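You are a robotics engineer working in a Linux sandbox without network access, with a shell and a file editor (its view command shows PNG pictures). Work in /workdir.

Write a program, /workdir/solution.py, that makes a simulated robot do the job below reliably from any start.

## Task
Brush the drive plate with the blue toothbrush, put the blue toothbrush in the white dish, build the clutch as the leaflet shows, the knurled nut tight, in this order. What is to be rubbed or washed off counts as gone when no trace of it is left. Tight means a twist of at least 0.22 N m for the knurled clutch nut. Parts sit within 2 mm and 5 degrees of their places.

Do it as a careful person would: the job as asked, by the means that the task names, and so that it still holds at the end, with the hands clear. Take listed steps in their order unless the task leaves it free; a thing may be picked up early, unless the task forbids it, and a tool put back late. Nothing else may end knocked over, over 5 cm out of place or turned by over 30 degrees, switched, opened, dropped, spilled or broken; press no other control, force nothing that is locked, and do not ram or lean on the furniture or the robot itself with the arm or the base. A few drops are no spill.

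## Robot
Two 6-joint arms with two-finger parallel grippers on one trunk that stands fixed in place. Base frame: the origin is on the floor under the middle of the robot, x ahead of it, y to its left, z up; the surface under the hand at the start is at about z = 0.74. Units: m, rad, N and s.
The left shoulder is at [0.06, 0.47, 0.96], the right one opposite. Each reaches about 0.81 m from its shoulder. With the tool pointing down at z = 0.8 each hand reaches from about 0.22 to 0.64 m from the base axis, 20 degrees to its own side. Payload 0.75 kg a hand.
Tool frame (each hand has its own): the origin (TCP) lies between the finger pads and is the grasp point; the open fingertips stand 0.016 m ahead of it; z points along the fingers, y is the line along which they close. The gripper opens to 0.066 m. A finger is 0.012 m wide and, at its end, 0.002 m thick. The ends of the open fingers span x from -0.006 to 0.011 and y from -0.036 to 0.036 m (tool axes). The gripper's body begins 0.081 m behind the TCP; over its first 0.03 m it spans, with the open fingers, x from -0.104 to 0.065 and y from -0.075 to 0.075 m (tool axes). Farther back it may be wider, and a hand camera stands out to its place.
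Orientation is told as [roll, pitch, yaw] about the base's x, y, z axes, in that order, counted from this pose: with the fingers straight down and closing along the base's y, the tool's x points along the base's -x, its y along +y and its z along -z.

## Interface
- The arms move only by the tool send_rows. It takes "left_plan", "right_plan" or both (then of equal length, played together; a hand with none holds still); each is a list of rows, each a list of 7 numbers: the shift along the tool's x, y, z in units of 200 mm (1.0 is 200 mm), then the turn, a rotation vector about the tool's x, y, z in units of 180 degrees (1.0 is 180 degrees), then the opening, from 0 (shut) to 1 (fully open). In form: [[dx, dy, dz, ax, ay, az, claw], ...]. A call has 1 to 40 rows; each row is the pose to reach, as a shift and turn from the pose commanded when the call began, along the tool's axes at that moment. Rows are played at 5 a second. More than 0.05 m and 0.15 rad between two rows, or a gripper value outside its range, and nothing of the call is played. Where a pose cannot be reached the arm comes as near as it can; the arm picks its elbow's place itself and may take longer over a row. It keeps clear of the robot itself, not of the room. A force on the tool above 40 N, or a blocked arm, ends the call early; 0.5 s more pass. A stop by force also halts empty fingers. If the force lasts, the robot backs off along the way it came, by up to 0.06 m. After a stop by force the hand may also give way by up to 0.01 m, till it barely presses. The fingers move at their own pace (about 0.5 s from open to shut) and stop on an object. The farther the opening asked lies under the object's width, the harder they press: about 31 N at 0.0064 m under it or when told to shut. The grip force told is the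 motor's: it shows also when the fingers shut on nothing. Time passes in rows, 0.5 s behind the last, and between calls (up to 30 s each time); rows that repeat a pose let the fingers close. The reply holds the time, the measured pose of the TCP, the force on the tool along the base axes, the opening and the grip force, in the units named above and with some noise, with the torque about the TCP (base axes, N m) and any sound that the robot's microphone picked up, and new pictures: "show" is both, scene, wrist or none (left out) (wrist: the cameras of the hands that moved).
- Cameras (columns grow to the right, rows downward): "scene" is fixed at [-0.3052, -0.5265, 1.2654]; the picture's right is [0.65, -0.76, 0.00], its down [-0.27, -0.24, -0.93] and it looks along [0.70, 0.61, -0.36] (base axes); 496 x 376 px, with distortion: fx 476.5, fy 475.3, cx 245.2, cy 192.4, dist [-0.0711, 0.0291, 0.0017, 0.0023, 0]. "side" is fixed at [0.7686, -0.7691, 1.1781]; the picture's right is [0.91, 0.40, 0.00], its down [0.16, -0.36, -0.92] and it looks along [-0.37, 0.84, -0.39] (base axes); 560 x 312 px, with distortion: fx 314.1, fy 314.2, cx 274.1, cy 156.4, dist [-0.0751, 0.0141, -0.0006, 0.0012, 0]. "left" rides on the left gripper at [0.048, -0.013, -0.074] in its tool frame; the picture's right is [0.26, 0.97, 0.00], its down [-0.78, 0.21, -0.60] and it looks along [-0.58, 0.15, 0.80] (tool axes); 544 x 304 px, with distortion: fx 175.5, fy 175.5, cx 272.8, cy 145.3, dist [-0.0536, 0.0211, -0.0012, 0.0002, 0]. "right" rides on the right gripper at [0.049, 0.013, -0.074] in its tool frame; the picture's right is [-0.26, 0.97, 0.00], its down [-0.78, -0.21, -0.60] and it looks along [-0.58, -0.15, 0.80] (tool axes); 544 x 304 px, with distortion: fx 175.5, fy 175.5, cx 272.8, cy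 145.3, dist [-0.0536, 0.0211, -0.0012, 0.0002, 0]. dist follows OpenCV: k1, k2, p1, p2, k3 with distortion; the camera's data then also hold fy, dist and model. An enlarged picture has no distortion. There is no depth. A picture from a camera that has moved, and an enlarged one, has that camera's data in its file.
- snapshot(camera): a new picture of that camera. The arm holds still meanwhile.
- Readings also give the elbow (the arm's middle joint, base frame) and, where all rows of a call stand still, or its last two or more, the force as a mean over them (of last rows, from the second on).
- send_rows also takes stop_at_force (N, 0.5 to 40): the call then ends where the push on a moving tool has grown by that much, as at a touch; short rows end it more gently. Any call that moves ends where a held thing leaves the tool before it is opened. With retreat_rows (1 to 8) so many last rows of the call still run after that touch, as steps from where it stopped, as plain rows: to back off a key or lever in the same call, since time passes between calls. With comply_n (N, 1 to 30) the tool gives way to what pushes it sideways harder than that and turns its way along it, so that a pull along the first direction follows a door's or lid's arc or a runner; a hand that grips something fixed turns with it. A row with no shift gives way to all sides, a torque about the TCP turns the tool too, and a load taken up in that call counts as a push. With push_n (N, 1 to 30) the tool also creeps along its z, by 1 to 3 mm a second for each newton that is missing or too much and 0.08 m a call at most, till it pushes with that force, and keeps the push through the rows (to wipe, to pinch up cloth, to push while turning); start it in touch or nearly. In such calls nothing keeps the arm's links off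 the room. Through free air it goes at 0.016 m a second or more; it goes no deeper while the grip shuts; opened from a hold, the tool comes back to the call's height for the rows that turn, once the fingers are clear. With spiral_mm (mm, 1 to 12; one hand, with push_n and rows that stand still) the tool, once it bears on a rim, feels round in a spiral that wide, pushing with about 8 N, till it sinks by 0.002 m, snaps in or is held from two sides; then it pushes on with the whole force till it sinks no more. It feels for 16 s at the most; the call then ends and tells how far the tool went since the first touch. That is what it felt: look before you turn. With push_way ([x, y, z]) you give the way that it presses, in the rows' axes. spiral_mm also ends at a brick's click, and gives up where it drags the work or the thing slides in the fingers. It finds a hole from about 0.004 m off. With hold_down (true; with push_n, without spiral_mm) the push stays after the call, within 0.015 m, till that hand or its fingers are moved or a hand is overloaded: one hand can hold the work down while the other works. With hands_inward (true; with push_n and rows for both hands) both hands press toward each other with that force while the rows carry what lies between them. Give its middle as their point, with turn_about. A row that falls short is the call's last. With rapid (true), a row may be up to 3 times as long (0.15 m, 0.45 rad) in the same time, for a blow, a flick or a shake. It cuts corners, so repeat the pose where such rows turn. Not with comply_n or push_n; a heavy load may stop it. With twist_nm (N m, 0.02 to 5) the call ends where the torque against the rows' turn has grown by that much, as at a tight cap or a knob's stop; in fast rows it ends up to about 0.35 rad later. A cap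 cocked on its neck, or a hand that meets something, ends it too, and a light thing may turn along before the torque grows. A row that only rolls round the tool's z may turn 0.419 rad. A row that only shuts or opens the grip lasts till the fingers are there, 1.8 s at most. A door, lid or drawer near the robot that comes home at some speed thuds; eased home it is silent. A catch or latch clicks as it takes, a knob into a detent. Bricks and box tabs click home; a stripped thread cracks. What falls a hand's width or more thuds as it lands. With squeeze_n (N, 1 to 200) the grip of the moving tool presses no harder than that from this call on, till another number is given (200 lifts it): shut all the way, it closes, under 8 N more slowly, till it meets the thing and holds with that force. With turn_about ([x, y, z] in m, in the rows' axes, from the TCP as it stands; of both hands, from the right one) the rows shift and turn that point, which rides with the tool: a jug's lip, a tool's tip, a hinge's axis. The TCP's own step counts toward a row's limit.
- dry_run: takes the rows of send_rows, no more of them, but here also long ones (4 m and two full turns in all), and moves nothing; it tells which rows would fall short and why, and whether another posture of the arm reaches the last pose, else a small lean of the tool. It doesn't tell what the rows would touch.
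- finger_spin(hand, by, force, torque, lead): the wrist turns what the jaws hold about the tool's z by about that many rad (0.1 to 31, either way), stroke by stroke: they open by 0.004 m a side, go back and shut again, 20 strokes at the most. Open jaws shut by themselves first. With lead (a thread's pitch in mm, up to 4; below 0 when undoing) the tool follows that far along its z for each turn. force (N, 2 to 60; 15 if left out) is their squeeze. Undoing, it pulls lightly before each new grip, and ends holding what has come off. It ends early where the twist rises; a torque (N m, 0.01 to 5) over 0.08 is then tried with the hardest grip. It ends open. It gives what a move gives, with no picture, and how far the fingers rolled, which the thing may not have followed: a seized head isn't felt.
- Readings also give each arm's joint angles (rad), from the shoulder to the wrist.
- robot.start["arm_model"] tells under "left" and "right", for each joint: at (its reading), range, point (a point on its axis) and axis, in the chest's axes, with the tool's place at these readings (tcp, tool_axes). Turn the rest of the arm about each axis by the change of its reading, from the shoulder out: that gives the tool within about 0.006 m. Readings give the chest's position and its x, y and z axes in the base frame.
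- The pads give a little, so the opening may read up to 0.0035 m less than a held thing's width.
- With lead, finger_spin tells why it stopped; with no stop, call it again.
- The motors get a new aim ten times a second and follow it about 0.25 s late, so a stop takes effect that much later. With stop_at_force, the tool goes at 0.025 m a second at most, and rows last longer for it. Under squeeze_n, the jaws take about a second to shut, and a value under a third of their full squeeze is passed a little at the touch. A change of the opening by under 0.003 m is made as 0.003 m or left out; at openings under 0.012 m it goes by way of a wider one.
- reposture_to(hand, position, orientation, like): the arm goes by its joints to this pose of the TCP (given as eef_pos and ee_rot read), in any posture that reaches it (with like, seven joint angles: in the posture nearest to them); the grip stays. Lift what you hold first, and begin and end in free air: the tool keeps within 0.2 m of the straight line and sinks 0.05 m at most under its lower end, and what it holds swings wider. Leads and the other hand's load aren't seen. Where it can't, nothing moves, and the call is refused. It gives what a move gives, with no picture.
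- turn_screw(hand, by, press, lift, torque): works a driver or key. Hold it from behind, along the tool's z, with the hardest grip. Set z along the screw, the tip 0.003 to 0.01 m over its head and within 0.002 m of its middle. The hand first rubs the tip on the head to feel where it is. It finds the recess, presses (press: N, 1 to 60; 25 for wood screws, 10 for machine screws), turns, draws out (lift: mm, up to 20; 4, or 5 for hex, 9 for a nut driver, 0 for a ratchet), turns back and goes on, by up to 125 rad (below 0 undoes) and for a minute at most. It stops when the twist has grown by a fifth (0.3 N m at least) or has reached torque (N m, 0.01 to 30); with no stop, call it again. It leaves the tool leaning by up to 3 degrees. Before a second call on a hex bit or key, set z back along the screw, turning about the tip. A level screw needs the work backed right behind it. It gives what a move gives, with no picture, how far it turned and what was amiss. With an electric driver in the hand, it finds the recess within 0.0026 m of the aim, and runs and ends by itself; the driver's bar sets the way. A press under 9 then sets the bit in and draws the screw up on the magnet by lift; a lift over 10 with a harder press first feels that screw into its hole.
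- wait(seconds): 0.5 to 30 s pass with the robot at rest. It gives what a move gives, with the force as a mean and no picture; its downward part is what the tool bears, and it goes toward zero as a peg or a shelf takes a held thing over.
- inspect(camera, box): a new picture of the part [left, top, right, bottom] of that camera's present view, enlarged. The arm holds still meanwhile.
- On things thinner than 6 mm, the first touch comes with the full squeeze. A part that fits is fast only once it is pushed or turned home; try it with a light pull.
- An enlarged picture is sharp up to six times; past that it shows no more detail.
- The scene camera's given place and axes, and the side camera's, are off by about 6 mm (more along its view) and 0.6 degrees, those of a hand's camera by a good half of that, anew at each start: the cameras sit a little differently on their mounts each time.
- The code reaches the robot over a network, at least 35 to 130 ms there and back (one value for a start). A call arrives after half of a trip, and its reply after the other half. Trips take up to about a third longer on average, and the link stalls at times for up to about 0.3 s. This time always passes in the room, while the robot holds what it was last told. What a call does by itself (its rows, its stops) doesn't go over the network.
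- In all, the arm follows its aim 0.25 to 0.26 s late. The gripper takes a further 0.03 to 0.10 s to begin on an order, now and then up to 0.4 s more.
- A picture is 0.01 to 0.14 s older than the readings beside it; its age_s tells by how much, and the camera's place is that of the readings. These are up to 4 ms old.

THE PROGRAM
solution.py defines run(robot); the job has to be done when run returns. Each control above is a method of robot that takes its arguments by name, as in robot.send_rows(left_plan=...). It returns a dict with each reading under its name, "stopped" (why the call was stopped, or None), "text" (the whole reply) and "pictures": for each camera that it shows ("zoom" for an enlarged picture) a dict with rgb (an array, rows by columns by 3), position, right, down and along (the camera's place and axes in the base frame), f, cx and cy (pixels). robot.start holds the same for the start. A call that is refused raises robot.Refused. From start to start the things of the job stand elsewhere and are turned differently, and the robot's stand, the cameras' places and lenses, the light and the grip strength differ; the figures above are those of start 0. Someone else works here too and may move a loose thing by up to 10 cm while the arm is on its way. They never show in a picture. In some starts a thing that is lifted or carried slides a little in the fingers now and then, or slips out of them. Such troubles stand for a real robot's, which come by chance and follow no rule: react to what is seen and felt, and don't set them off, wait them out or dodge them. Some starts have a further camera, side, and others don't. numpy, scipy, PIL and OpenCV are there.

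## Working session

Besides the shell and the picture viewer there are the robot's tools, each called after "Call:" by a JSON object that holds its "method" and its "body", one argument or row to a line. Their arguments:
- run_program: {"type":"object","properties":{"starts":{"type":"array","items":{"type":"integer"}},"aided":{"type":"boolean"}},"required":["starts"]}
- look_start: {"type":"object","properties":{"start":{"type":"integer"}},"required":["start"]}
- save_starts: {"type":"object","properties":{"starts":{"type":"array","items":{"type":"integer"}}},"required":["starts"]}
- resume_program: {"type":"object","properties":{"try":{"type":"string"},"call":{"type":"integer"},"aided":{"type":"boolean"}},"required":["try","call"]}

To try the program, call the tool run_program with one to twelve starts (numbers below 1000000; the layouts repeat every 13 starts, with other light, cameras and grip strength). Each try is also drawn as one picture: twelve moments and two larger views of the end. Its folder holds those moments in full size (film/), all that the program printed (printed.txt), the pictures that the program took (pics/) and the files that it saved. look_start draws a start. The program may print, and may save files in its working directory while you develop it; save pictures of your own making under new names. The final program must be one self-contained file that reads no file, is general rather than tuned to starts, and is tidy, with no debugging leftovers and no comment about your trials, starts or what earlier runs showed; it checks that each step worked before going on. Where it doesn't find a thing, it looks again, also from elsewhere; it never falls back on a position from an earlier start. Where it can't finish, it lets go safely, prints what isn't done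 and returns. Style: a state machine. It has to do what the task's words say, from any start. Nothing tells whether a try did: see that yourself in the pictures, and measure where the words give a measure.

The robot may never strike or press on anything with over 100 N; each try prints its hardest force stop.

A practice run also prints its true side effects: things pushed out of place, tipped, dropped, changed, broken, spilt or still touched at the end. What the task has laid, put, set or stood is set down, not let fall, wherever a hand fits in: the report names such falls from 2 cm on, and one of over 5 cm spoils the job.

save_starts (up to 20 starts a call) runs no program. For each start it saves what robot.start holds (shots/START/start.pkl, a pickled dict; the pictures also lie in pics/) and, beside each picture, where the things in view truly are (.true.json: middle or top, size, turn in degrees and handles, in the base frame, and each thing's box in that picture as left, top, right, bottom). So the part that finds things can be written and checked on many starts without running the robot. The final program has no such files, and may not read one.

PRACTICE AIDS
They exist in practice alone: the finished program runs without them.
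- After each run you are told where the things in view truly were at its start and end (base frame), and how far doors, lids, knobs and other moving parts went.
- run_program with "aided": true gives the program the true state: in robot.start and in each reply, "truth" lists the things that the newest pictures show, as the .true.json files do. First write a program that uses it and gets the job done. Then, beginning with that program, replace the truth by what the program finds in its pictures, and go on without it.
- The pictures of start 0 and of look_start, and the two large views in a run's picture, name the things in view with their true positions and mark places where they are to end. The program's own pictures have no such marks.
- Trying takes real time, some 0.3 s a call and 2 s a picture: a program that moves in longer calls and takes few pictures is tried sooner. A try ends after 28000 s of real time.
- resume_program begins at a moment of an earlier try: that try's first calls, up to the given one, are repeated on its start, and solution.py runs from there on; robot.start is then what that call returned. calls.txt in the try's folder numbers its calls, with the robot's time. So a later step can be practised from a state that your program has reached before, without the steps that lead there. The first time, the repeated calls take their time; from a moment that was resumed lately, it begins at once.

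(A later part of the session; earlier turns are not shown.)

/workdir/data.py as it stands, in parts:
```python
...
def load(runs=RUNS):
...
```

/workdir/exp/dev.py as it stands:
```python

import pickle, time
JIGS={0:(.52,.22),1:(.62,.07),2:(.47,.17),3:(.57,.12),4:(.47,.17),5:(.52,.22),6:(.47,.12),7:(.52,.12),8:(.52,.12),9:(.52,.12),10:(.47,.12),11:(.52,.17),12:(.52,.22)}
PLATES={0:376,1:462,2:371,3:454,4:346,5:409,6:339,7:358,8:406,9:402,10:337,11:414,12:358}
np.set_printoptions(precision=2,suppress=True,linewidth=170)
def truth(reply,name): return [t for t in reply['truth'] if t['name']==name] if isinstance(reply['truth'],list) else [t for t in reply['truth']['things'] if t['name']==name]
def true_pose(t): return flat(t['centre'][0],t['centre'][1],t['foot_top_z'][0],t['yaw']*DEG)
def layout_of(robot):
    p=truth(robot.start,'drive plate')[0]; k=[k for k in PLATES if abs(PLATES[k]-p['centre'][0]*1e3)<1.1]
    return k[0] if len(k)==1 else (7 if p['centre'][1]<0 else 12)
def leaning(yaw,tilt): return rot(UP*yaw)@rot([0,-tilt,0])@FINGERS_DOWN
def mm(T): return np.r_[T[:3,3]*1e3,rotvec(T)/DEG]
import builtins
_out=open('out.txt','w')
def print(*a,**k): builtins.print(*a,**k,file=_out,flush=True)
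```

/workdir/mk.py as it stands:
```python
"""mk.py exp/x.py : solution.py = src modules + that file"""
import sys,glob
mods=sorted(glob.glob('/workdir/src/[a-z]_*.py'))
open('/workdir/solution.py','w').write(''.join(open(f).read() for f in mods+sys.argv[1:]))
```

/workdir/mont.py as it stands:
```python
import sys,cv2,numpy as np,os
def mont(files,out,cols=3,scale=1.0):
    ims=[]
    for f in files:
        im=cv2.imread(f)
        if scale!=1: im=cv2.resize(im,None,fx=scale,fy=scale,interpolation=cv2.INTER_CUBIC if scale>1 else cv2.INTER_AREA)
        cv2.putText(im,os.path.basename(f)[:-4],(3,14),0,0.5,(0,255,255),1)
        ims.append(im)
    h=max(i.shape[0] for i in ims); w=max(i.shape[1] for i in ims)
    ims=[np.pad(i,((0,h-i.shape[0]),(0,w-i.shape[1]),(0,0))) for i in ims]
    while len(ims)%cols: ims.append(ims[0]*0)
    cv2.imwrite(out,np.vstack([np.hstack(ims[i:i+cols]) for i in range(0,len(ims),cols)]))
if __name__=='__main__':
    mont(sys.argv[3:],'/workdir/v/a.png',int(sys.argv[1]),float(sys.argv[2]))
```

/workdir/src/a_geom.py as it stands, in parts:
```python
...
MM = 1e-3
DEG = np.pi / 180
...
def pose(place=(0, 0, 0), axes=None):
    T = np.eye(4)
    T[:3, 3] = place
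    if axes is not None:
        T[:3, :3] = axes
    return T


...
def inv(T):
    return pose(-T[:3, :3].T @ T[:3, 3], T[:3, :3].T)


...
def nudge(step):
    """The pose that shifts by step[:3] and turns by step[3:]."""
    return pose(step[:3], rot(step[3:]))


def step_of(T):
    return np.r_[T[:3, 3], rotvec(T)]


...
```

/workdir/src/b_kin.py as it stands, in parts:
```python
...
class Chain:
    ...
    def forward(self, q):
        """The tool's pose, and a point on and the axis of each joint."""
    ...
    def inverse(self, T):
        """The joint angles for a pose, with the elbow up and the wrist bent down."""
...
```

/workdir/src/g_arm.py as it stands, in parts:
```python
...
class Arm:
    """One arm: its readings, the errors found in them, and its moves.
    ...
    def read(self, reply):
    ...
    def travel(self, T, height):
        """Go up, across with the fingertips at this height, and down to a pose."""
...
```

```bash
cd /workdir && for d in runs/012* runs/011* runs/004_start[0-3] runs/014* runs/015*; do echo $d $(stat -c '%y' $d/solution.py | cut -c12-19) $(stat -c '%y' $d/film.png | cut -c12-19) $(tail -1 $d/calls.txt) $(ls $d/pics | wc -l); done; ls -la --time-style=full-iso runs/012_start0 runs/012_start10 | head -40; sed -n 150,420p runs/015_start2/out.txt | grep -v '^   hover' | cut -c1-400
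```

```text
runs/012_start0 17:19:46 00:00:00 157 472.9 s inspect 140
runs/012_start10 17:19:45 00:00:00 157 492.3 s inspect 140
runs/012_start20 17:19:41 00:00:00 143 465.6 s inspect 126
runs/011_start2 17:10:22 00:00:00 162 514.8 s inspect 140
runs/004_start0 16:28:13 00:00:00 14 9.8 s inspect 32
runs/004_start1 16:27:53 00:00:00 14 9.4 s inspect 32
runs/004_start2 16:27:30 00:00:00 14 9.8 s inspect 32
runs/004_start3 16:27:52 00:00:00 14 7.7 s inspect 32
runs/014_start2 17:35:58 00:00:00 124 223.7 s inspect 82
runs/015_start2 17:47:06 00:00:00 492 988.1 s inspect 206
runs/012_start0:
total 33588
drwxr-xr-x  4 agent agent     4096 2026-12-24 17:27:01.697485530 +0000 .
drwxr-xr-x 30 agent agent     4096 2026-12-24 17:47:06.921543148 +0000 ..
-rw-r--r--  1 agent agent     3178 1970-01-01 00:00:00.000000000 +0000 calls.txt
drwxr-xr-x  2 agent agent     4096 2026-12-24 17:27:01.641485528 +0000 film
-rw-r--r--  1 agent agent  1153962 1970-01-01 00:00:00.000000000 +0000 film.png
-rw-r--r--  1 agent agent 33168861 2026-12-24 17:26:41.217484551 +0000 log.pkl
-rw-r--r--  1 agent agent     4971 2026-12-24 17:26:41.197484550 +0000 out.txt
drwxr-xr-x  2 agent agent     4096 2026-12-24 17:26:41.061699177 +0000 pics
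-rw-r--r--  1 agent agent        0 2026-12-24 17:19:47.345464766 +0000 printed.txt
-rw-r--r--  1 agent agent    40803 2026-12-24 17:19:46.836230193 +0000 solution.py

runs/012_start10:
total 33636
drwxr-xr-x  4 agent agent     4096 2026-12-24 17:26:51.713485053 +0000 .
drwxr-xr-x 30 agent agent     4096 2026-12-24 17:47:06.921543148 +0000 ..
-rw-r--r--  1 agent agent     3177 1970-01-01 00:00:00.000000000 +0000 calls.txt
drwxr-xr-x  2 agent agent     4096 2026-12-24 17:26:51.633485049 +0000 film
-rw-r--r--  1 agent agent  1201668 1970-01-01 00:00:00.000000000 +0000 film.png
-rw-r--r--  1 agent agent 33168861 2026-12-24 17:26:30.505484039 +0000 log.pkl
-rw-r--r--  1 agent agent     4968 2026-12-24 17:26:30.485484038 +0000 out.txt
drwxr-xr-x  2 agent agent     4096 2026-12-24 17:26:30.309563445 +0000 pics
-rw-r--r--  1 agent agent        0 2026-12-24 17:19:45.903164553 +0000 printed.txt
-rw-r--r--  1 agent agent    40803 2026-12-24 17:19:45.374477245 +0000 solution.py
  at grasp [ 1.03 -2.25  1.71] [ 2.1 -2.3  1.7]
  closed [ 1.57 -2.13  1.59] 0.0 25.6
  lifted 0.0 None
 in hand drive plate 0.07 0.08 14 innov [-0.66 -1.6   0.01  0.07 -0.02 -4.04] width 0.0
 in hand drive plate 0.04 0.02 3 innov [-0.05  0.26 -0.02 -0.02  0.05  0.55] width 0.0
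  target 0.00 0 [0. 0. 0. 0. 0. 0.]
  stud [  1.19   0.29 100.44   0.31  -0.22  -0.03] [ 0.9 -0.1  2.8]
  hover [ 0.66  1.27 93.45  0.23  0.1  -0.23] [ 2.8 -1.2  2.2]
  shaft [-1.11 -1.18 88.2  -0.47  0.61 -0.13] [-4.4  3.5 -0.1]
  down 0.08 [ 1.48  1.59 85.31  0.46 -0.16 -0.16] [ 5.  -3.4 -0.7]
  down 0.07 [ 1.58  1.52 83.66  0.67 -0.33  0.16] [-3.7  3.3 16.1]
  down 0.064 [ 1.72  1.74 83.6   0.97 -0.6   0.13] [-5.6  4.7 21.5]
  down 0.058 [ 1.76  1.91 83.49  1.05 -0.68  0.08] [-10.4   7.2  30.3]
  seat [ 0.61  4.15 83.94  1.27 -0.88  0.26] [ 0.9 -1.9  1.2]
  TRUTH drive plate []
  TRUTH drive plate []
 sight drive plate 0.11 0.22 65 innov [ -8.86  -3.6   -2.31  -0.02  -1.11 -10.98]
== spring 0
 sight spring 0.39 0.94 78 innov [ 4.13 -3.41 -0.47 -0.03  0.04 -0.05]
 sight spring 0.45 0.91 76 innov [ 0.1   0.41  0.2  -0.    0.05  0.07]
  at grasp [ 0.39 -0.3  -0.03] [-0.2  0.2  1.5]
  closed [-0.92  0.32  0.08] 0.0102 32.7
  lifted 0.0102 None
 in hand spring 0.41 0.87 41 innov [-0.09  0.75  0.04 -0.32  0.29 -0.  ] width 0.0102
 in hand spring 0.41 0.81 38 innov [ 0.03  0.02 -0.04 -0.08 -0.02 -0.  ] width 0.0102
  target 0.03 1 [ 0.01  0.01 -0.16 -0.01  0.03  0.1 ]
 in hand spring 0.41 0.83 39 innov [0.   0.05 0.01 0.13 0.01 0.  ] width 0.0102
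  target 0.04 1 [ 0.05 -0.19 -0.05 -0.01  0.   -0.07]
  hover [-0.84 -0.59  6.98 -0.08  0.45 -0.07] [ 0.3 -0.4  0. ]
  enter [-0.1  -0.75  6.46 -0.14  0.28 -0.06] [-0.8 -0.6  0.4]
  down [ 0.86 -1.22  5.14 -0.29  0.04 -0.04] [ 2.6 -1.8  5.3]
  TRUTH spring []
  TRUTH spring []
== spring 1
 sight spring 0.42 0.93 76 innov [ 3.84 -0.48 -0.03 -0.01  0.04 -0.01]
 sight spring 0.44 0.93 77 innov [ 0.13 -0.15  0.34 -0.    0.08 -0.02]
  at grasp [ 2.5  -0.44  1.08] [ 1.  -0.3  1.5]
  closed [ 2.32 -0.92  1.09] 0.0106 13.6
  lifted 0.0106 None
 in hand spring 0.39 0.81 42 innov [ 0.21 -0.54 -0.46 -0.39 -0.03 -0.  ] width 0.0106
 in hand spring 0.41 0.79 41 innov [ 0.03 -0.02 -0.02 -0.05 -0.02  0.  ] width 0.0106
  target 0.07 3 [ 0.19  0.64  0.04  0.01 -0.    0.07]
 in hand spring 0.36 0.90 47 innov [ 0.    0.05  0.01  0.1   0.03 -0.  ] width 0.0106
  target 0.14 4 [ 0.26 -0.47 -0.04 -0.    0.   -0.18]
  hover [-2.17 -0.14  9.79  0.06  0.35  0.09] [ 2.3 -2.9  0.9]
  enter [-2.17 -0.23  8.81  0.07  0.46  0.09] [-2.5  1.3  0.6]
  down [-1.32 -0.24  5.07  0.05  0.23  0.01] [0.6 0.2 2.7]
  TRUTH spring []
  TRUTH spring []
== spring 3
 sight spring 0.41 0.95 77 innov [-2.62  1.96 -0.1  -0.03  0.01  0.12]
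 sight spring 0.44 0.94 78 innov [-0.25 -0.1   0.   -0.04  0.05  0.04]
  at grasp [ 1.92 -0.67 -0.03] [ 0.7 -0.3  2.2]
  closed [ 0.98  0.24 -0.  ] 0.0106 15.8
  lifted 0.0106 None
 in hand spring 0.44 0.86 43 innov [-0.66  1.28 -0.23  0.29  0.01 -0.  ] width 0.0106
 in hand spring 0.45 0.80 40 innov [ 0.02  0.07 -0.09  0.02 -0.15 -0.  ] width 0.0106
  target 0.17 4 [-0.58 -0.34  0.03 -0.    0.   -0.02]
 in hand spring 0.44 0.82 40 innov [-0.06 -0.   -0.01 -0.02  0.13  0.  ] width 0.0106
  target 0.19 4 [-0.27 -0.19  0.08  0.    0.01  0.  ]
  hover [0.12 0.82 8.25 0.1  0.05 0.14] [ 3.2 -2.   0.1]
  enter [ 0.44  1.25  7.36  0.21 -0.09 -0.31] [ 0.2 -0.3  1.1]
  down [ 0.48  2.42  5.32  0.5  -0.09 -0.29] [ 1.2 -0.7  1.8]
  TRUTH spring []
  TRUTH spring []
== spring 4
 sight spring 0.41 0.94 77 innov [ 2.33 -0.85  0.26  0.    0.06 -0.01]
 sight spring 0.41 0.91 75 innov [-0.07  0.04  0.06  0.02  0.04 -0.  ]
  at grasp [0.89 1.15 0.09] [-1.1 -1.2  1.7]
  closed [ 0.84  0.82 -0.11] 0.0102 33.3
  lifted 0.0102 None
 in hand spring 0.37 0.92 43 innov [0.9  1.1  0.03 0.1  0.03 0.  ] width 0.0102
 in hand spring 0.43 0.85 40 innov [ 0.02 -0.    0.01 -0.01 -0.03 -0.  ] width 0.0102
  target 0.07 3 [-0.07  0.45  0.09  0.01  0.    0.39]
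 in hand spring 0.39 0.87 41 innov [-0.01  0.04  0.04  0.08 -0.04 -0.  ] width 0.0102
  target 0.09 3 [ 0.46  0.19  0.07  0.01 -0.01  0.3 ]
  hover [ 0.32 -0.27  8.68 -0.09 -0.27 -0.1 ] [-0.3  1.1  0.6]
  enter [-0.38  0.07  6.   -0.03 -0.1   0.02] [ 0.2 -0.4  1.3]
  down [ 1.1  -0.14  3.07 -0.16 -0.36  0.05] [-1.4  1.5 10.4]
  TRUTH spring []
  TRUTH spring []
== spring 5
 sight spring 0.39 0.96 79 innov [-2.74  0.16  0.04 -0.02 -0.01  0.1 ]
 sight spring 0.41 0.93 78 innov [ 0.23 -0.23  0.32 -0.06 -0.03  0.  ]
  at grasp [ 0.06 -0.25  0.63] [-2.   0.7  1.3]
  closed [ 0.94 -0.23  0.59] 0.0106 15.7
  lifted 0.0106 None
 in hand spring 0.37 0.78 39 innov [-0.87  0.22 -0.27  0.11  0.2   0.  ] width 0.0106
 in hand spring 0.40 0.74 37 innov [-0.06  0.   -0.01 -0.03  0.01 -0.  ] width 0.0106
  target 0.05 2 [-0.11 -0.66 -0.01  0.    0.01  0.19]
 in hand spring 0.36 0.82 41 innov [-0.   -0.04  0.02 -0.07  0.03 -0.  ] width 0.0106
  target 0.08 2 [-0.13  0.98  0.08  0.01 -0.    0.11]
  hover [-0.44  0.86  8.34  0.06  0.65 -0.02] [-3.3  2.8  0.6]
  enter [-0.59  0.77  5.24  0.05  0.66 -0.  ] [-1.9  1.4  1.6]
  down [-0.66  1.57  3.14  0.04  0.66  0.01] [-2.4  1.1  7.8]
  TRUTH spring []
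  TRUTH spring []
== spring 6
 sight spring 0.31 0.91 76 innov [ 3.95  6.74 -0.41  0.02 -0.02 -0.23]
 sight spring 0.43 0.95 78 innov [-0.17 -0.16  0.49  0.05  0.06 -0.02]
  at grasp [0.61 0.14 0.64] [-0.1  0.2  1.5]
  closed [-0.37  0.34  0.34] 0.0102 33.4
  lifted 0.0102 None
 in hand spring 0.40 0.88 42 innov [-0.66 -0.47 -0.37  0.04  0.17  0.  ] width 0.0102
 in hand spring 0.38 0.84 41 innov [ 0.01  0.06 -0.07 -0.02 -0.09  0.  ] width 0.0102
  target 0.03 1 [-0.25 -0.22 -0.04 -0.    0.    0.02]
 in hand spring 0.38 0.84 41 innov [-0.07 -0.   -0.04 -0.06  0.11  0.  ] width 0.0102
  target 0.08 2 [-0.83  0.24  0.13 -0.   -0.   -0.05]
  hover [-0.29  0.91  6.59  0.25  0.46 -0.12] [ 0.8 -1.   1. ]
  enter [ 0.05 -1.69  5.05 -0.45  0.46 -0.15] [-2.1  3.3  1.2]
  down [ 1.01 -0.47  3.54 -0.27  0.43 -0.25] [-5.2  3.3  8.7]
  TRUTH spring []
  TRUTH spring []
== cover
 sight spring cover 0.53 0.93 248 innov [-2.61  0.2  -0.12 -0.26 -0.1   0.11]
 sight spring cover 0.51 0.91 229 innov [0.16 0.14 0.06 0.07 0.39 0.04]
  at grasp [ 0.64 -1.23  0.4 ] [-0.1  0.3  2.3]
  closed [ 0.85 -1.3   0.4 ] 0.0402 33.1
  lifted 0.0402 None
 in hand spring cover 0.44 0.83 176 innov [ 0.4   0.49  0.08 -0.03  0.25  0.  ] width 0.0402
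 in hand spring cover 0.34 0.74 157 innov [ 0.06  0.03 -0.06  0.02  0.15  0.  ] width 0.0402
  target 0.83 42 [ 0.27 -0.86 -0.08 -0.07 -0.03 -0.16]
  hover [ 0.96  0.18 91.88 -0.18 -0.48  0.23] [-0.5 -0.6 -0.8]
  enter [ 0.67  2.51 91.97  0.43 -0.36  0.15] [-1.8  2.  -1. ]
  down [-0.23  1.31 84.11  0.39  0.08  0.21] [-0.1  0.   0.2]
  down [-0.49  1.33 79.82  0.34  0.1   0.06] [-1.7  1.1  3.4]
  TRUTH spring cover [([1.0, 0.0, 86.0], -111.0, 9)]
  TRUTH spring cover [([-2.0, -2.0, 80.0], -109.0, 16)]
== nut
```

View /workdir/runs/015_start2/film.png

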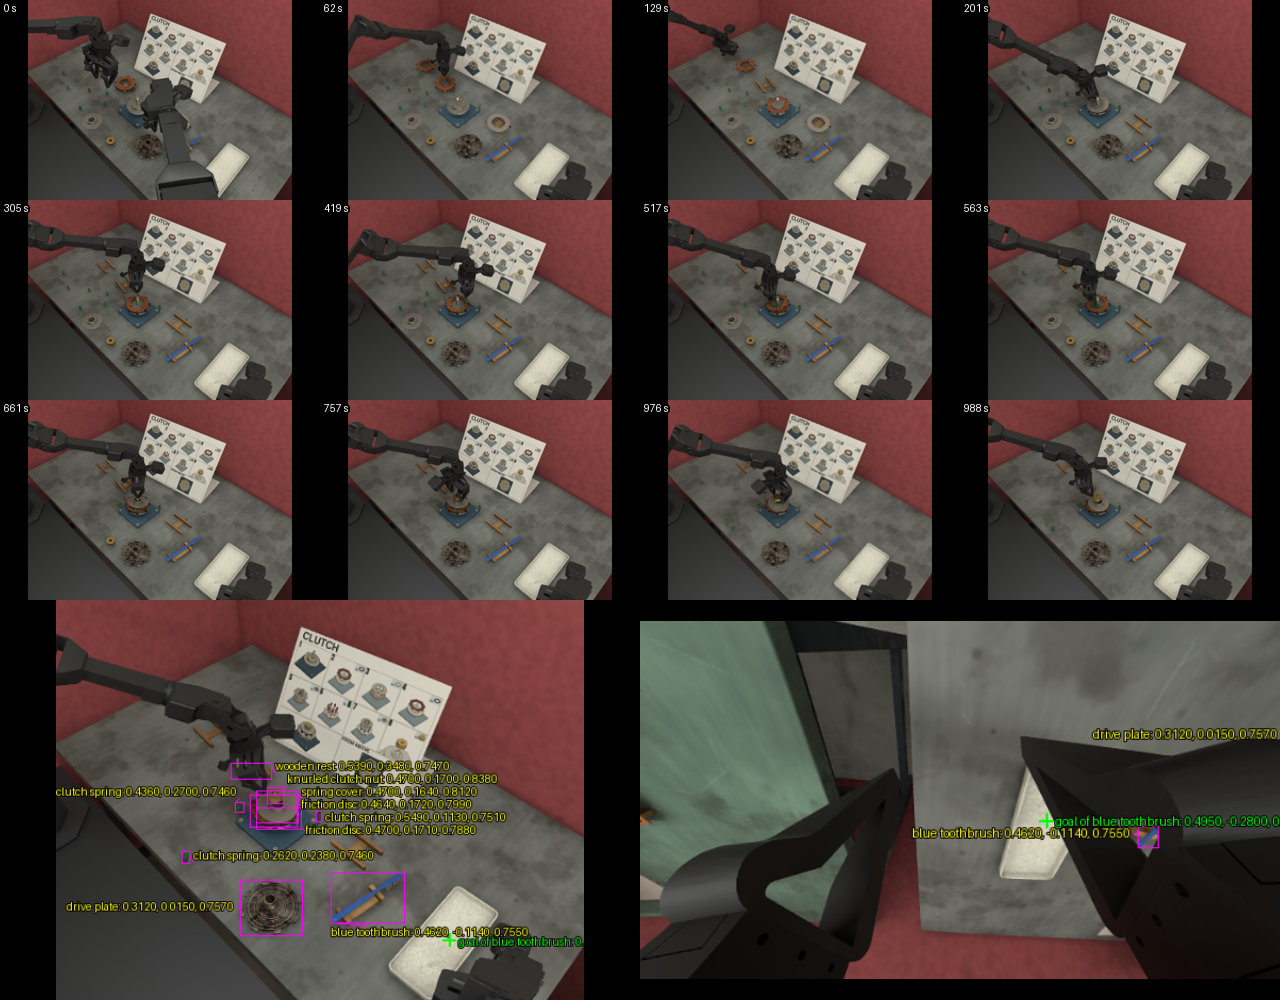

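```bash
cd /workdir && for d in runs/004_start*; do echo -n "$(stat -c '%y' $d/solution.py | cut -c15-19) "; done; echo; grep -n -A40 '== nut' runs/015_start2/out.txt | grep -v hover | cut -c1-330 | head -70; python3 mont.py 3 1 runs/015_start2/d01[4-9]*.png
```

```text
28:13 27:53 27:53 27:53 27:30 27:52 28:14 27:30 27:30 28:14 28:11 27:30 
420:== nut
421- sight knurled nut 0.49 0.78 76 innov [ 1.33  1.77  0.31 -0.01  0.01  0.04]
422- sight knurled nut 0.51 0.64 58 innov [ 0.04 -0.06  0.15 -0.01 -0.01 -0.  ]
429-  at grasp [ 0.46 -0.82  0.72] [ 0.6 -0.4  1.2]
430-  closed [ 0.41 -1.14  0.6 ] 0.035 32.2
431-  lifted 0.035 None
432- in hand knurled nut 0.40 0.69 52 innov [-0.13 -0.34  0.42 -0.18 -0.12 -0.  ] width 0.035
433- in hand knurled nut 0.34 0.69 53 innov [-0.01  0.06  0.15 -0.06 -0.06 -0.  ] width 0.035
434-  target 0.12 8 [ 0.17  0.1   0.14  0.01 -0.03 -0.07]
443-  enter [  0.53   0.7  102.96   0.23   0.02   0.11] [-1.8  1.3  1.1] [-0.04 -0.06 -0.01]
444-  down [-0.59  0.32 98.54  0.52  0.3  -0.01] [-1.2 -0.3  0.3] [ 0.08 -0.14  0.04]
445-  TRUTH knurled clutch nut [([0.0, 0.0, 104.0], 57.0, 0)]
446-time: 756.6
447-left_eef_pos: [0.4647, 0.1683, 0.8605]
448-left_ee_rot: [-0.035, 0.011, 3.047]
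449-left_wrist_force: [1.7, -1.7, -1.0]
450-left_mean force: [2.31, -1.58, 0.02]
451-left_torque: [0.03, 0.02, -0.01]
452-left_width: 0.0659
453-left_gripper_force: 0.1
454-left_joint angles: [0.654, 0.635, 0.0, 1.299, -0.037, 1.218, -2.569]
455-left_elbow: [0.239, 0.333, 1.1659]
456-right_eef_pos: [0.3278, -0.4197, 0.8963]
457-right_ee_rot: [0.014, 0.0, 0.297]
458-right_wrist_force: [-1.0, 0.2, -0.4]
459-right_mean force: [-0.04, 0.0, -0.26]
460-right_torque: [-0.05, -0.04, 0.01]
```

View /workdir/v/a.png

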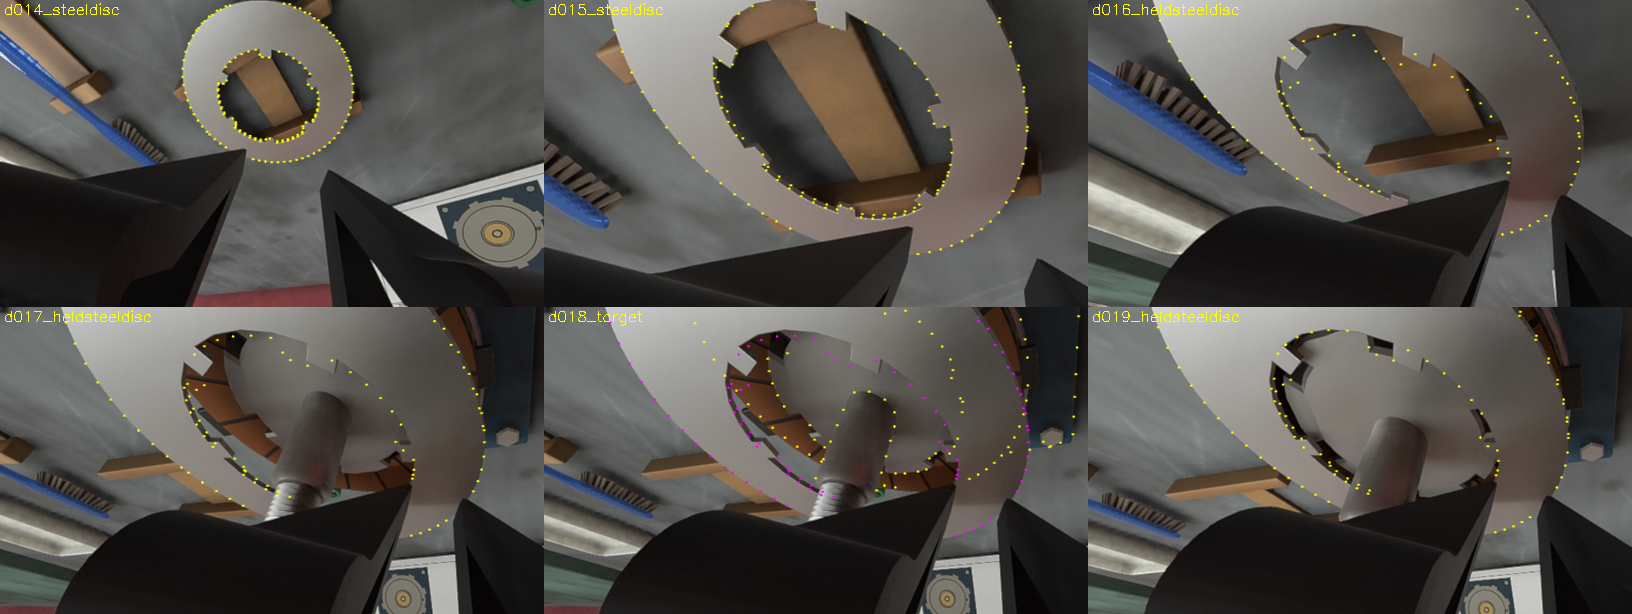

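```bash
cd /workdir && sed -n '444,$p' runs/015_start2/out.txt | grep -v -E '^(right|left)_|^chest|hover' | cut -c1-400
cat > exp/e5.py <<'E'


def run(robot):
    L=Arm(robot,'left'); R=Arm(robot,'right'); log=[]
    R.travel(pose((.33,-.42,.9),leaning(.3,0)),.95)
    L.travel(pose((.47,.2,.88),leaning(-.6,0)),.92)
    c0=L.chain.inverse(L.aim)
    B=np.array([.13,.85,.45,.25,.35,.3])*DEG
    def go(tag,cs):
        rows=[]
        for c in cs:
            aim=L.chain.forward(c0+c)[0]; st=step_of(inv(L.aim)@aim); rows.append([*(st[:3]/.2).tolist(),*(st[3:]/np.pi).tolist(),1.])
        r=robot.send_rows(left_plan=rows); L.read(r); L.aim=aim
        log.append((tag,np.array(cs),L.q-c0,r['time'],r['stopped'])); print(tag,'cmd',cs[-1]/DEG,'q',(L.q-c0)/DEG,'err',(L.q-c0-cs[-1])/DEG,r['stopped'] or '','%.1f'%r['time'])
    S=np.array([.09,.18,.09,.09,.09,.09])*DEG*[1,1,-1,1,1,1]; Z=np.zeros(6); D=np.sign(S)
    go('pre',[-3*B*D,-3*B*D,-1.5*B*D,Z,Z])
    for k in list(range(1,9))+list(range(7,-13,-1)): go('stair',[S*k])
    rng=np.random.default_rng(0)
    for k in range(6):
        c=D*k*.03*DEG; go('again',[c-4*B*D,c-4*B*D,c,c])
    for name,amps in (('decay',np.linspace(2.5,.6,14)),('flat13',[1.3]*10),('flat18',[1.8]*10),('short',np.linspace(3,1,6))):
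        for k in range(6):
            c=rng.uniform(-.2,.2,6)*DEG; s=(-1)**k*D
            go(name,[c+3*B*s,c+3*B*s]+[c+a*B*D*(-1)**i for i,a in enumerate(amps)]+[c])
        go('rest',[c]*5)
    pickle.dump(log,open('log.pkl','wb'))
E
python3 mk.py exp/dev.py exp/e5.py
```

```text
  down [-0.59  0.32 98.54  0.52  0.3  -0.01] [-1.2 -0.3  0.3] [ 0.08 -0.14  0.04]
  TRUTH knurled clutch nut [([0.0, 0.0, 104.0], 57.0, 0)]
time: 756.6
stops so far: 1, the hardest at 44 N
fingers rolled: 8.919
strokes: 6
  spun [  -2.11    1.53  102.25   -0.11    1.35 -148.86] [ 1.7 -1.7 -1. ] [ 0.03  0.02 -0.01]
  TRUTH knurled clutch nut [([0.0, 0.0, 103.0], -72.0, 0)]
  TRUTH spring cover [([-2.0, -2.0, 80.0], -109.0, 16)]
time: 838.7
stops so far: 1, the hardest at 44 N
fingers rolled: 10.978
strokes: 5
  spun [   0.44   -2.99   94.88    0.48    0.8  -151.45] [ 4.6 -3.1  0.3] [ 0.1   0.07 -0.01]
  TRUTH knurled clutch nut [([0.0, 0.0, 100.0], 15.0, 0)]
  TRUTH spring cover [([-2.0, -2.0, 80.0], -109.0, 16)]
time: 908.1
stops so far: 1, the hardest at 44 N
fingers rolled: 7.854
strokes: 3
  spun [   2.77   -7.28   78.21    1.03   -0.08 -150.18] [ 2.  -1.6  0.5] [0.05 0.13 0.04]
  TRUTH knurled clutch nut [([0.0, 0.0, 99.0], -73.0, 0)]
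  TRUTH spring cover [([1.0, -5.0, 73.0], -105.0, 3)]
time: 975.5
stops so far: 1, the hardest at 44 N
fingers rolled: 5.253
strokes: 5
  spun [   2.13   -7.07   81.63    1.33    1.13 -148.66] [-4.7  4.  -0.6] [-0.06 -0.16 -0.01]
  TRUTH knurled clutch nut [([0.0, 0.0, 98.0], -12.0, 0)]
  TRUTH spring cover [([0.0, -6.0, 72.0], -89.0, 7)]
after spin [-0.06 -0.6  -0.2   0.17  0.42 -0.12]
 sight jig 0.14 0.32 96 innov [ 0.37  0.6   0.49  0.12  0.01 -0.07]
```

Call:
{"method": "run_program", "body": {
  "starts": [2,17],
  "aided": true
}}

```text
start 2: the program ran to its end; ended at 128 s after 66 calls; force stops 0; side effects: none; picture: runs/016_start2/film.png
truly, at the start (base frame, m): blue toothbrush middle [0.462, -0.114, 0.755], turned -8.0 degrees; drive plate middle [0.371, 0.003, 0.757], turned -89.0 degrees; brush dish top [0.495, -0.28, 0.744], turned -87.0 degrees; friction disc middle [0.539, 0.347, 0.756], turned -101.0 degrees; steel disc middle [0.545, -0.008, 0.755], turned -91.0 degrees; friction disc middle [0.556, 0.535, 0.756], turned -97.0 degrees; clutch spring middle [0.316, 0.533, 0.751], turned 36.0 degrees; clutch spring middle [0.382, 0.44, 0.751], turned 0.0 degrees; clutch spring middle [0.549, 0.113, 0.751], turned -105.0 degrees; clutch spring middle [0.286, 0.372, 0.751], turned -103.0 degrees; clutch spring middle [0.434, 0.36, 0.751], turned 1.0 degrees; clutch spring middle [0.38, 0.307, 0.751], turned -161.0 degrees; clutch spring middle [0.359, 0.647, 0.751], turned -68.0 degrees; spring cover middle [0.283, 0.278, 0.746], turned -120.0 degrees; knurled clutch nut middle [0.275, 0.129, 0.747], turned 34.0 degrees; brush rest middle [0.441, -0.111, 0.748], turned -8.0 degrees
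truly, at the end (base frame, m): blue toothbrush middle [0.462, -0.114, 0.755], turned -8.0 degrees; drive plate middle [0.371, 0.003, 0.757], turned -89.0 degrees; brush dish top [0.495, -0.28, 0.744], turned -87.0 degrees; friction disc middle [0.539, 0.347, 0.756], turned -101.0 degrees; steel disc middle [0.545, -0.008, 0.755], turned -91.0 degrees; friction disc middle [0.556, 0.535, 0.756], turned -97.0 degrees; clutch spring middle [0.316, 0.533, 0.751], turned 36.0 degrees; clutch spring middle [0.382, 0.44, 0.751], turned 0.0 degrees; clutch spring middle [0.549, 0.113, 0.751], turned -105.0 degrees; clutch spring middle [0.286, 0.372, 0.751], turned -103.0 degrees; clutch spring middle [0.434, 0.36, 0.751], turned 1.0 degrees; clutch spring middle [0.38, 0.307, 0.751], turned -161.0 degrees; clutch spring middle [0.359, 0.647, 0.751], turned -68.0 degrees; spring cover middle [0.283, 0.278, 0.746], turned -120.0 degrees; knurled clutch nut middle [0.275, 0.129, 0.747], turned 34.0 degrees; wooden rest middle [0.539, 0.347, 0.747], turned -101.0 degrees

start 17: the program ran to its end; ended at 138 s after 66 calls; force stops 0; side effects: none; picture: runs/016_start17/film.png
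truly, at the start (base frame, m): blue toothbrush middle [0.382, -0.13, 0.755], turned 5.0 degrees; drive plate middle [0.346, 0.005, 0.757], turned 114.0 degrees; brush dish top [0.435, -0.24, 0.744], turned -85.0 degrees; friction disc middle [0.489, 0.343, 0.756], turned -109.0 degrees; steel disc middle [0.556, -0.021, 0.755], turned -92.0 degrees; friction disc middle [0.534, 0.527, 0.756], turned -98.0 degrees; clutch spring middle [0.331, 0.445, 0.751], turned 17.0 degrees; clutch spring middle [0.332, 0.385, 0.751], turned -80.0 degrees; clutch spring middle [0.613, 0.164, 0.751], turned -99.0 degrees; clutch spring middle [0.54, 0.062, 0.751], turned -153.0 degrees; clutch spring middle [0.554, 0.442, 0.751], turned 57.0 degrees; clutch spring middle [0.593, 0.324, 0.751], turned -24.0 degrees; clutch spring middle [0.619, 0.099, 0.751], turned -145.0 degrees; spring cover middle [0.29, 0.178, 0.746], turned 156.0 degrees; knurled clutch nut middle [0.385, 0.309, 0.747], turned 5.0 degrees; brush rest middle [0.361, -0.131, 0.748], turned 5.0 degrees
truly, at the end (base frame, m): blue toothbrush middle [0.382, -0.13, 0.755], turned 5.0 degrees; drive plate middle [0.346, 0.005, 0.757], turned 114.0 degrees; brush dish top [0.435, -0.24, 0.744], turned -85.0 degrees; friction disc middle [0.489, 0.343, 0.756], turned -109.0 degrees; steel disc middle [0.556, -0.021, 0.755], turned -92.0 degrees; friction disc middle [0.534, 0.527, 0.756], turned -98.0 degrees; clutch spring middle [0.331, 0.445, 0.751], turned 17.0 degrees; clutch spring middle [0.332, 0.385, 0.751], turned -80.0 degrees; clutch spring middle [0.613, 0.164, 0.751], turned -99.0 degrees; clutch spring middle [0.54, 0.062, 0.751], turned -153.0 degrees; clutch spring middle [0.554, 0.442, 0.751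], turned 57.0 degrees; clutch spring middle [0.593, 0.324, 0.751], turned -24.0 degrees; clutch spring middle [0.619, 0.099, 0.751], turned -145.0 degrees; spring cover middle [0.29, 0.178, 0.746], turned 156.0 degrees; knurled clutch nut middle [0.385, 0.309, 0.747], turned 5.0 degrees; wooden rest middle [0.489, 0.343, 0.747], turned -109.0 degrees
```

```bash
cd /workdir; cat > a3.py <<'E'
import pickle,sys,numpy as np
np.set_printoptions(precision=2,suppress=True,linewidth=200)
logs=[pickle.load(open(d+'/log.pkl','rb')) for d in sys.argv[1:]]
D=np.pi/180
for rows in zip(*logs):
    print('%-7s'%rows[0][0],*['  '.join(['']+[' '.join('%5.2f'%v for v in x) for x in ((r[2]/D,) if r[0]=='stair' else ((r[2]-r[1][-1])/D,))]) for r in rows], '| %.2f'%(rows[0][1][-1][0]/D))
E
python3 a3.py runs/016_start2 runs/016_start17
```

```text
pre       -0.14 -0.15  0.08  0.26  0.17 -0.24   -0.27 -0.60  0.84 -0.04 -0.49 -0.46 | 0.00
stair     -0.13 -0.14  0.07  0.26  0.18 -0.23   -0.18  0.14 -0.01  0.07  0.20 -0.01 | 0.09
stair     -0.00 -0.09  0.01  0.26  0.18 -0.11   -0.06  0.15 -0.06  0.08  0.23  0.23 | 0.18
stair      0.21  0.28 -0.03  0.31  0.38  0.20    0.04  0.25 -0.09  0.08  0.22  0.21 | 0.27
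stair      0.32  0.34  0.02  0.32  0.26  0.31    0.18  0.39 -0.14  0.20  0.25  0.20 | 0.36
stair      0.37  0.51 -0.02  0.81  0.31  0.42    0.23  0.88 -0.57  0.62  0.77  0.33 | 0.45
stair      0.38  0.54 -0.02  0.81  0.27  0.43    0.31  0.90 -0.56  0.62  0.74  0.30 | 0.54
stair      0.61  1.00 -0.57  0.81  0.88  0.66    0.43  0.94 -0.51  0.62  0.76  0.31 | 0.63
stair      0.62  1.14 -0.66  0.81  0.94  0.67    0.51  1.26 -0.72  0.62  0.88  0.39 | 0.72
stair      0.62  1.17 -0.70  0.81  0.96  0.68    0.56  1.31 -0.78  0.62  1.18  0.44 | 0.63
stair      0.61  1.18 -0.74  0.81  0.99  0.67    0.56  1.28 -0.73  0.80  1.04  0.38 | 0.54
stair      0.56  1.16 -0.71  0.93  0.86  0.46    0.56  1.35 -0.84  0.68  0.91  0.36 | 0.45
stair      0.59  1.16 -0.66  0.68  0.75  0.51    0.59  1.32 -0.78  0.62  0.66  0.40 | 0.36
stair      0.48  1.14 -0.66  0.68  0.77  0.46    0.44  1.33 -0.74  0.50  0.66  0.42 | 0.27
stair      0.32  1.07 -0.51  0.74  0.23  0.28    0.40  1.32 -0.75  0.50  0.68  0.37 | 0.18
stair      0.29  1.08 -0.52  0.74  0.24  0.25    0.18  1.31 -0.74  0.49  0.45  0.09 | 0.09
stair      0.14  1.05 -0.48  0.74  0.23  0.09    0.02  1.30 -0.78  0.49  0.50 -0.06 | 0.00
stair      0.09  1.06 -0.53  0.25  0.37  0.10    0.01  1.23 -0.38  0.06  0.06 -0.10 | -0.09
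stair      0.00  1.05 -0.53  0.30  0.39 -0.06   -0.01  1.22 -0.40  0.06  0.08 -0.11 | -0.18
stair     -0.20  0.85 -0.42  0.25  0.19 -0.25   -0.13  0.89 -0.22  0.07 -0.17 -0.23 | -0.27
stair     -0.30  0.77 -0.28  0.25  0.02 -0.34   -0.18  0.88 -0.24  0.07 -0.13 -0.29 | -0.36
stair     -0.28  0.48 -0.27 -0.11 -0.11 -0.43   -0.25  0.43  0.07 -0.23 -0.41 -0.37 | -0.45
stair     -0.34  0.38 -0.18 -0.11 -0.22 -0.49   -0.46  0.28  0.28 -0.23 -0.46 -0.46 | -0.54
stair     -0.51  0.33 -0.13 -0.17 -0.11 -0.64   -0.53  0.15  0.24 -0.23 -0.41 -0.54 | -0.63
stair     -0.58  0.01 -0.05 -0.10 -0.26 -0.85   -0.55 -0.30  0.67 -0.52 -0.81 -0.62 | -0.72
stair     -0.79 -0.09  0.01 -0.10 -0.34 -1.05   -0.67 -0.33  0.67 -0.53 -0.54 -0.79 | -0.81
stair     -0.73 -0.59  0.62 -0.57 -0.87 -0.88   -0.85 -0.34  0.63 -0.53 -0.49 -0.98 | -0.90
stair     -0.74 -0.61  0.63 -0.57 -0.86 -0.89   -0.86 -0.60  0.72 -0.89 -0.68 -0.97 | -0.99
stair     -0.94 -0.77  0.63 -0.50 -0.87 -1.00   -0.97 -0.63  0.64 -0.88 -0.58 -1.08 | -1.08
again     -0.12 -0.57  0.79  0.20 -0.34 -0.44   -0.18 -0.53  0.61  0.20 -0.14 -0.45 | 0.00
again     -0.34 -0.16  0.28  0.23 -0.04 -0.22   -0.03 -0.55  0.63 -0.07 -0.12 -0.10 | 0.03
again     -0.23 -0.19  0.06  0.32  0.17 -0.15   -0.13 -0.32  0.16  0.02  0.21 -0.25 | 0.06
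again     -0.31 -0.29  0.34  0.29  0.08 -0.23   -0.10 -0.30 -0.00  0.17  0.43 -0.21 | 0.09
again     -0.09 -0.41  0.44 -0.05  0.01 -0.30   -0.40 -0.08 -0.52  0.08  0.58 -0.50 | 0.12
again     -0.20 -0.46  0.44  0.23 -0.14 -0.29   -0.32  0.04 -0.24  0.11  0.27 -0.43 | 0.15
decay     -0.04  0.57 -0.10  0.44  0.36 -0.14   -0.14  0.41 -0.31  0.15  0.15 -0.15 | 0.05
decay     -0.07  0.60 -0.18  0.19  0.14 -0.03   -0.10  0.46  0.01  0.13 -0.03 -0.05 | 0.04
decay     -0.03  0.56  0.02  0.31  0.16 -0.04   -0.01  0.92 -0.11  0.19 -0.07  0.01 | 0.14
decay     -0.06  0.30  0.23  0.35 -0.10 -0.05   -0.03  0.41 -0.06  0.11 -0.10 -0.12 | -0.08
decay     -0.03  0.32 -0.27  0.30  0.34 -0.17   -0.13  0.41  0.03  0.18 -0.16 -0.19 | 0.05
decay     -0.10  0.64 -0.31  0.23  0.18  0.04   -0.14  0.67 -0.78  0.17  0.40 -0.16 | 0.08
rest      -0.10  0.62 -0.26  0.23  0.15  0.04   -0.13  0.66 -0.76  0.17  0.38 -0.15 | 0.08
flat13     0.12  0.58  0.28  0.42 -0.43 -0.13   -0.01  0.78 -0.37 -0.01  0.13 -0.01 | -0.01
flat13    -0.09  0.41 -0.19  0.23  0.10  0.09   -0.01  0.44  0.15  0.11 -0.16  0.09 | 0.04
flat13     0.06  0.84 -0.44  0.27  0.28 -0.29    0.04  0.61 -0.11  0.28  0.29 -0.09 | -0.17
flat13    -0.14  0.32 -0.16  0.26  0.10 -0.12   -0.18  0.13  0.01  0.20  0.12 -0.27 | -0.07
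flat13     0.03  0.68 -0.04  0.22  0.06 -0.13   -0.09  0.67  0.13 -0.02 -0.05 -0.11 | -0.04
flat13    -0.17  0.15  0.11  0.34  0.25 -0.19   -0.14  0.49 -0.59  0.23  0.20 -0.26 | -0.12
rest      -0.16  0.16  0.05  0.34  0.30 -0.19   -0.14  0.47 -0.54  0.23  0.17 -0.26 | -0.12
flat18    -0.02  0.30  0.38  0.22 -0.41 -0.15   -0.05  0.81 -0.67  0.22  0.42 -0.25 | -0.02
flat18    -0.16  0.38 -0.04  0.32  0.07 -0.05   -0.04  0.32  0.40  0.19 -0.20 -0.13 | 0.18
flat18    -0.13  0.72 -0.26  0.32  0.25 -0.33   -0.19  0.48 -0.01  0.13  0.13 -0.51 | -0.03
flat18    -0.12  0.39  0.18  0.36 -0.25  0.02   -0.13  0.44  0.42  0.23 -0.54 -0.07 | 0.17
flat18     0.09  0.33  0.10  0.35  0.15 -0.30   -0.18  0.57  0.37  0.04 -0.20 -0.30 | -0.14
flat18    -0.13  0.56 -0.14  0.30  0.03  0.04   -0.00  0.36  0.18  0.18 -0.20 -0.27 | 0.12
rest      -0.13  0.56 -0.15  0.30  0.05  0.04   -0.00  0.37  0.12  0.18 -0.15 -0.26 | 0.12
short     -0.02  0.60 -0.06  0.30  0.14 -0.24    0.02  0.65 -0.25  0.25  0.16  0.04 | -0.18
short     -0.05  0.69 -0.32  0.35  0.34 -0.14   -0.03  0.76 -0.62  0.23  0.16 -0.26 | 0.10
short     -0.00  0.61 -0.06  0.47  0.01 -0.21    0.08  1.10 -0.63  0.15  0.37 -0.14 | -0.06
short     -0.13  0.54  0.05  0.28 -0.15  0.03    0.13  0.31 -0.24  0.04  0.14  0.14 | 0.16
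short      0.10  0.92 -0.22  0.40  0.14 -0.14   -0.15  0.63 -0.22  0.22  0.21 -0.46 | 0.12
short     -0.23  0.63 -0.19  0.33  0.08 -0.39   -0.15  0.82 -0.30  0.15 -0.01 -0.09 | 0.18
rest      -0.23  0.55 -0.07  0.33 -0.08 -0.39   -0.14  0.82 -0.33  0.15  0.03 -0.08 | 0.18
```

```bash
cd /workdir && cat > exp/e5.py <<'E'


def run(robot):
    L=Arm(robot,'left'); R=Arm(robot,'right'); log=[]
    R.travel(pose((.33,-.42,.9),leaning(.3,0)),.95)
    L.travel(pose((.5,.47,.88),leaning(0,0)),.92)
    T0=L.aim.copy()
    def go(tag,steps):
        rows=[]
        for c in steps:
            aim=T0@nudge(np.array(c,float)*[MM,MM,MM,DEG,DEG,DEG]); st=step_of(inv(L.aim)@aim); rows.append([*(st[:3]/.2).tolist(),*(st[3:]/np.pi).tolist(),1.])
        r=robot.send_rows(left_plan=rows); L.read(r); L.aim=aim
        _,p,a=L.chain.forward(L.q); F=np.array(r.get('left_mean force',L.force)); tau=np.cross(a,L.told[:3,3]-p)@F+a@L.torque
        log.append((tag,np.array(steps),L.q,L.chain.inverse(aim),tau,step_of(inv(T0)@L.told),r['time'],r['left_joint angles'],F,L.torque))
    Z=[0]*6
    for k in range(8): go('same',[[10,6,-14,0,0,0]]*2+[Z]*3)
    for k in range(5): go('zero',[Z]*3)
    for ax,st in((0,.25),(1,.25),(2,-.25),(4,.1)):
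        for k in range(1,15): go('st%d'%ax,[np.eye(6)[ax]*st*k]*3)
        go('back',[[10,6,-14,0,0,0]]*2+[Z]*3)
    pickle.dump(log,open('log.pkl','wb'))
E
python3 mk.py exp/dev.py exp/e5.py; cat > a3.py <<'E'
import pickle,sys,numpy as np
D=np.pi/180
f=lambda x:' '.join('%5.2f'%v for v in x)
log=pickle.load(open(sys.argv[1]+'/log.pkl','rb')); q0=log[0][3]
print('tag  cmd(joint) | q | tau | pose')
for r in log: print('%-5s'%r[0],f((r[3]-q0)[[0,1,2,4]]/D),'|',f((r[2]-q0)/D),'|',f(r[4][:5]),'|',f(r[5]*[1e3,1e3,1e3,1/D,1/D,1/D]))
E
```

```text
(no output)
```

Call:
{"method": "run_program", "body": {
  "starts": [17],
  "aided": true
}}

```text
start 17: the program ran to its end; ended at 115 s after 76 calls; force stops 0; side effects: none; picture: runs/017_start17/film.png
truly, at the start (base frame, m): blue toothbrush middle [0.382, -0.13, 0.755], turned 5.0 degrees; drive plate middle [0.346, 0.005, 0.757], turned 114.0 degrees; brush dish top [0.435, -0.24, 0.744], turned -85.0 degrees; friction disc middle [0.489, 0.343, 0.756], turned -109.0 degrees; steel disc middle [0.556, -0.021, 0.755], turned -92.0 degrees; friction disc middle [0.534, 0.527, 0.756], turned -98.0 degrees; clutch spring middle [0.331, 0.445, 0.751], turned 17.0 degrees; clutch spring middle [0.332, 0.385, 0.751], turned -80.0 degrees; clutch spring middle [0.613, 0.164, 0.751], turned -99.0 degrees; clutch spring middle [0.54, 0.062, 0.751], turned -153.0 degrees; clutch spring middle [0.554, 0.442, 0.751], turned 57.0 degrees; clutch spring middle [0.593, 0.324, 0.751], turned -24.0 degrees; clutch spring middle [0.619, 0.099, 0.751], turned -145.0 degrees; spring cover middle [0.29, 0.178, 0.746], turned 156.0 degrees; knurled clutch nut middle [0.385, 0.309, 0.747], turned 5.0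 degrees; brush rest middle [0.361, -0.131, 0.748], turned 5.0 degrees
truly, at the end (base frame, m): blue toothbrush middle [0.382, -0.13, 0.755], turned 5.0 degrees; drive plate middle [0.346, 0.005, 0.757], turned 114.0 degrees; brush dish top [0.435, -0.24, 0.744], turned -85.0 degrees; friction disc middle [0.489, 0.343, 0.756], turned -109.0 degrees; steel disc middle [0.556, -0.021, 0.755], turned -92.0 degrees; friction disc middle [0.534, 0.527, 0.756], turned -98.0 degrees; clutch spring middle [0.331, 0.445, 0.751], turned 17.0 degrees; clutch spring middle [0.332, 0.385, 0.751], turned -80.0 degrees; clutch spring middle [0.613, 0.164, 0.751], turned -99.0 degrees; clutch spring middle [0.54, 0.062, 0.751], turned -153.0 degrees; clutch spring middle [0.554, 0.442, 0.751], turned 57.0 degrees; clutch spring middle [0.593, 0.324, 0.751], turned -24.0 degrees; clutch spring middle [0.619, 0.099, 0.751], turned -145.0 degrees; spring cover middle [0.29, 0.178, 0.746], turned 156.0 degrees; knurled clutch nut middle [0.385, 0.309, 0.747], turned 5.0 degrees; wooden rest middle [0.534, 0.527, 0.747], turned -98.0 degrees
```

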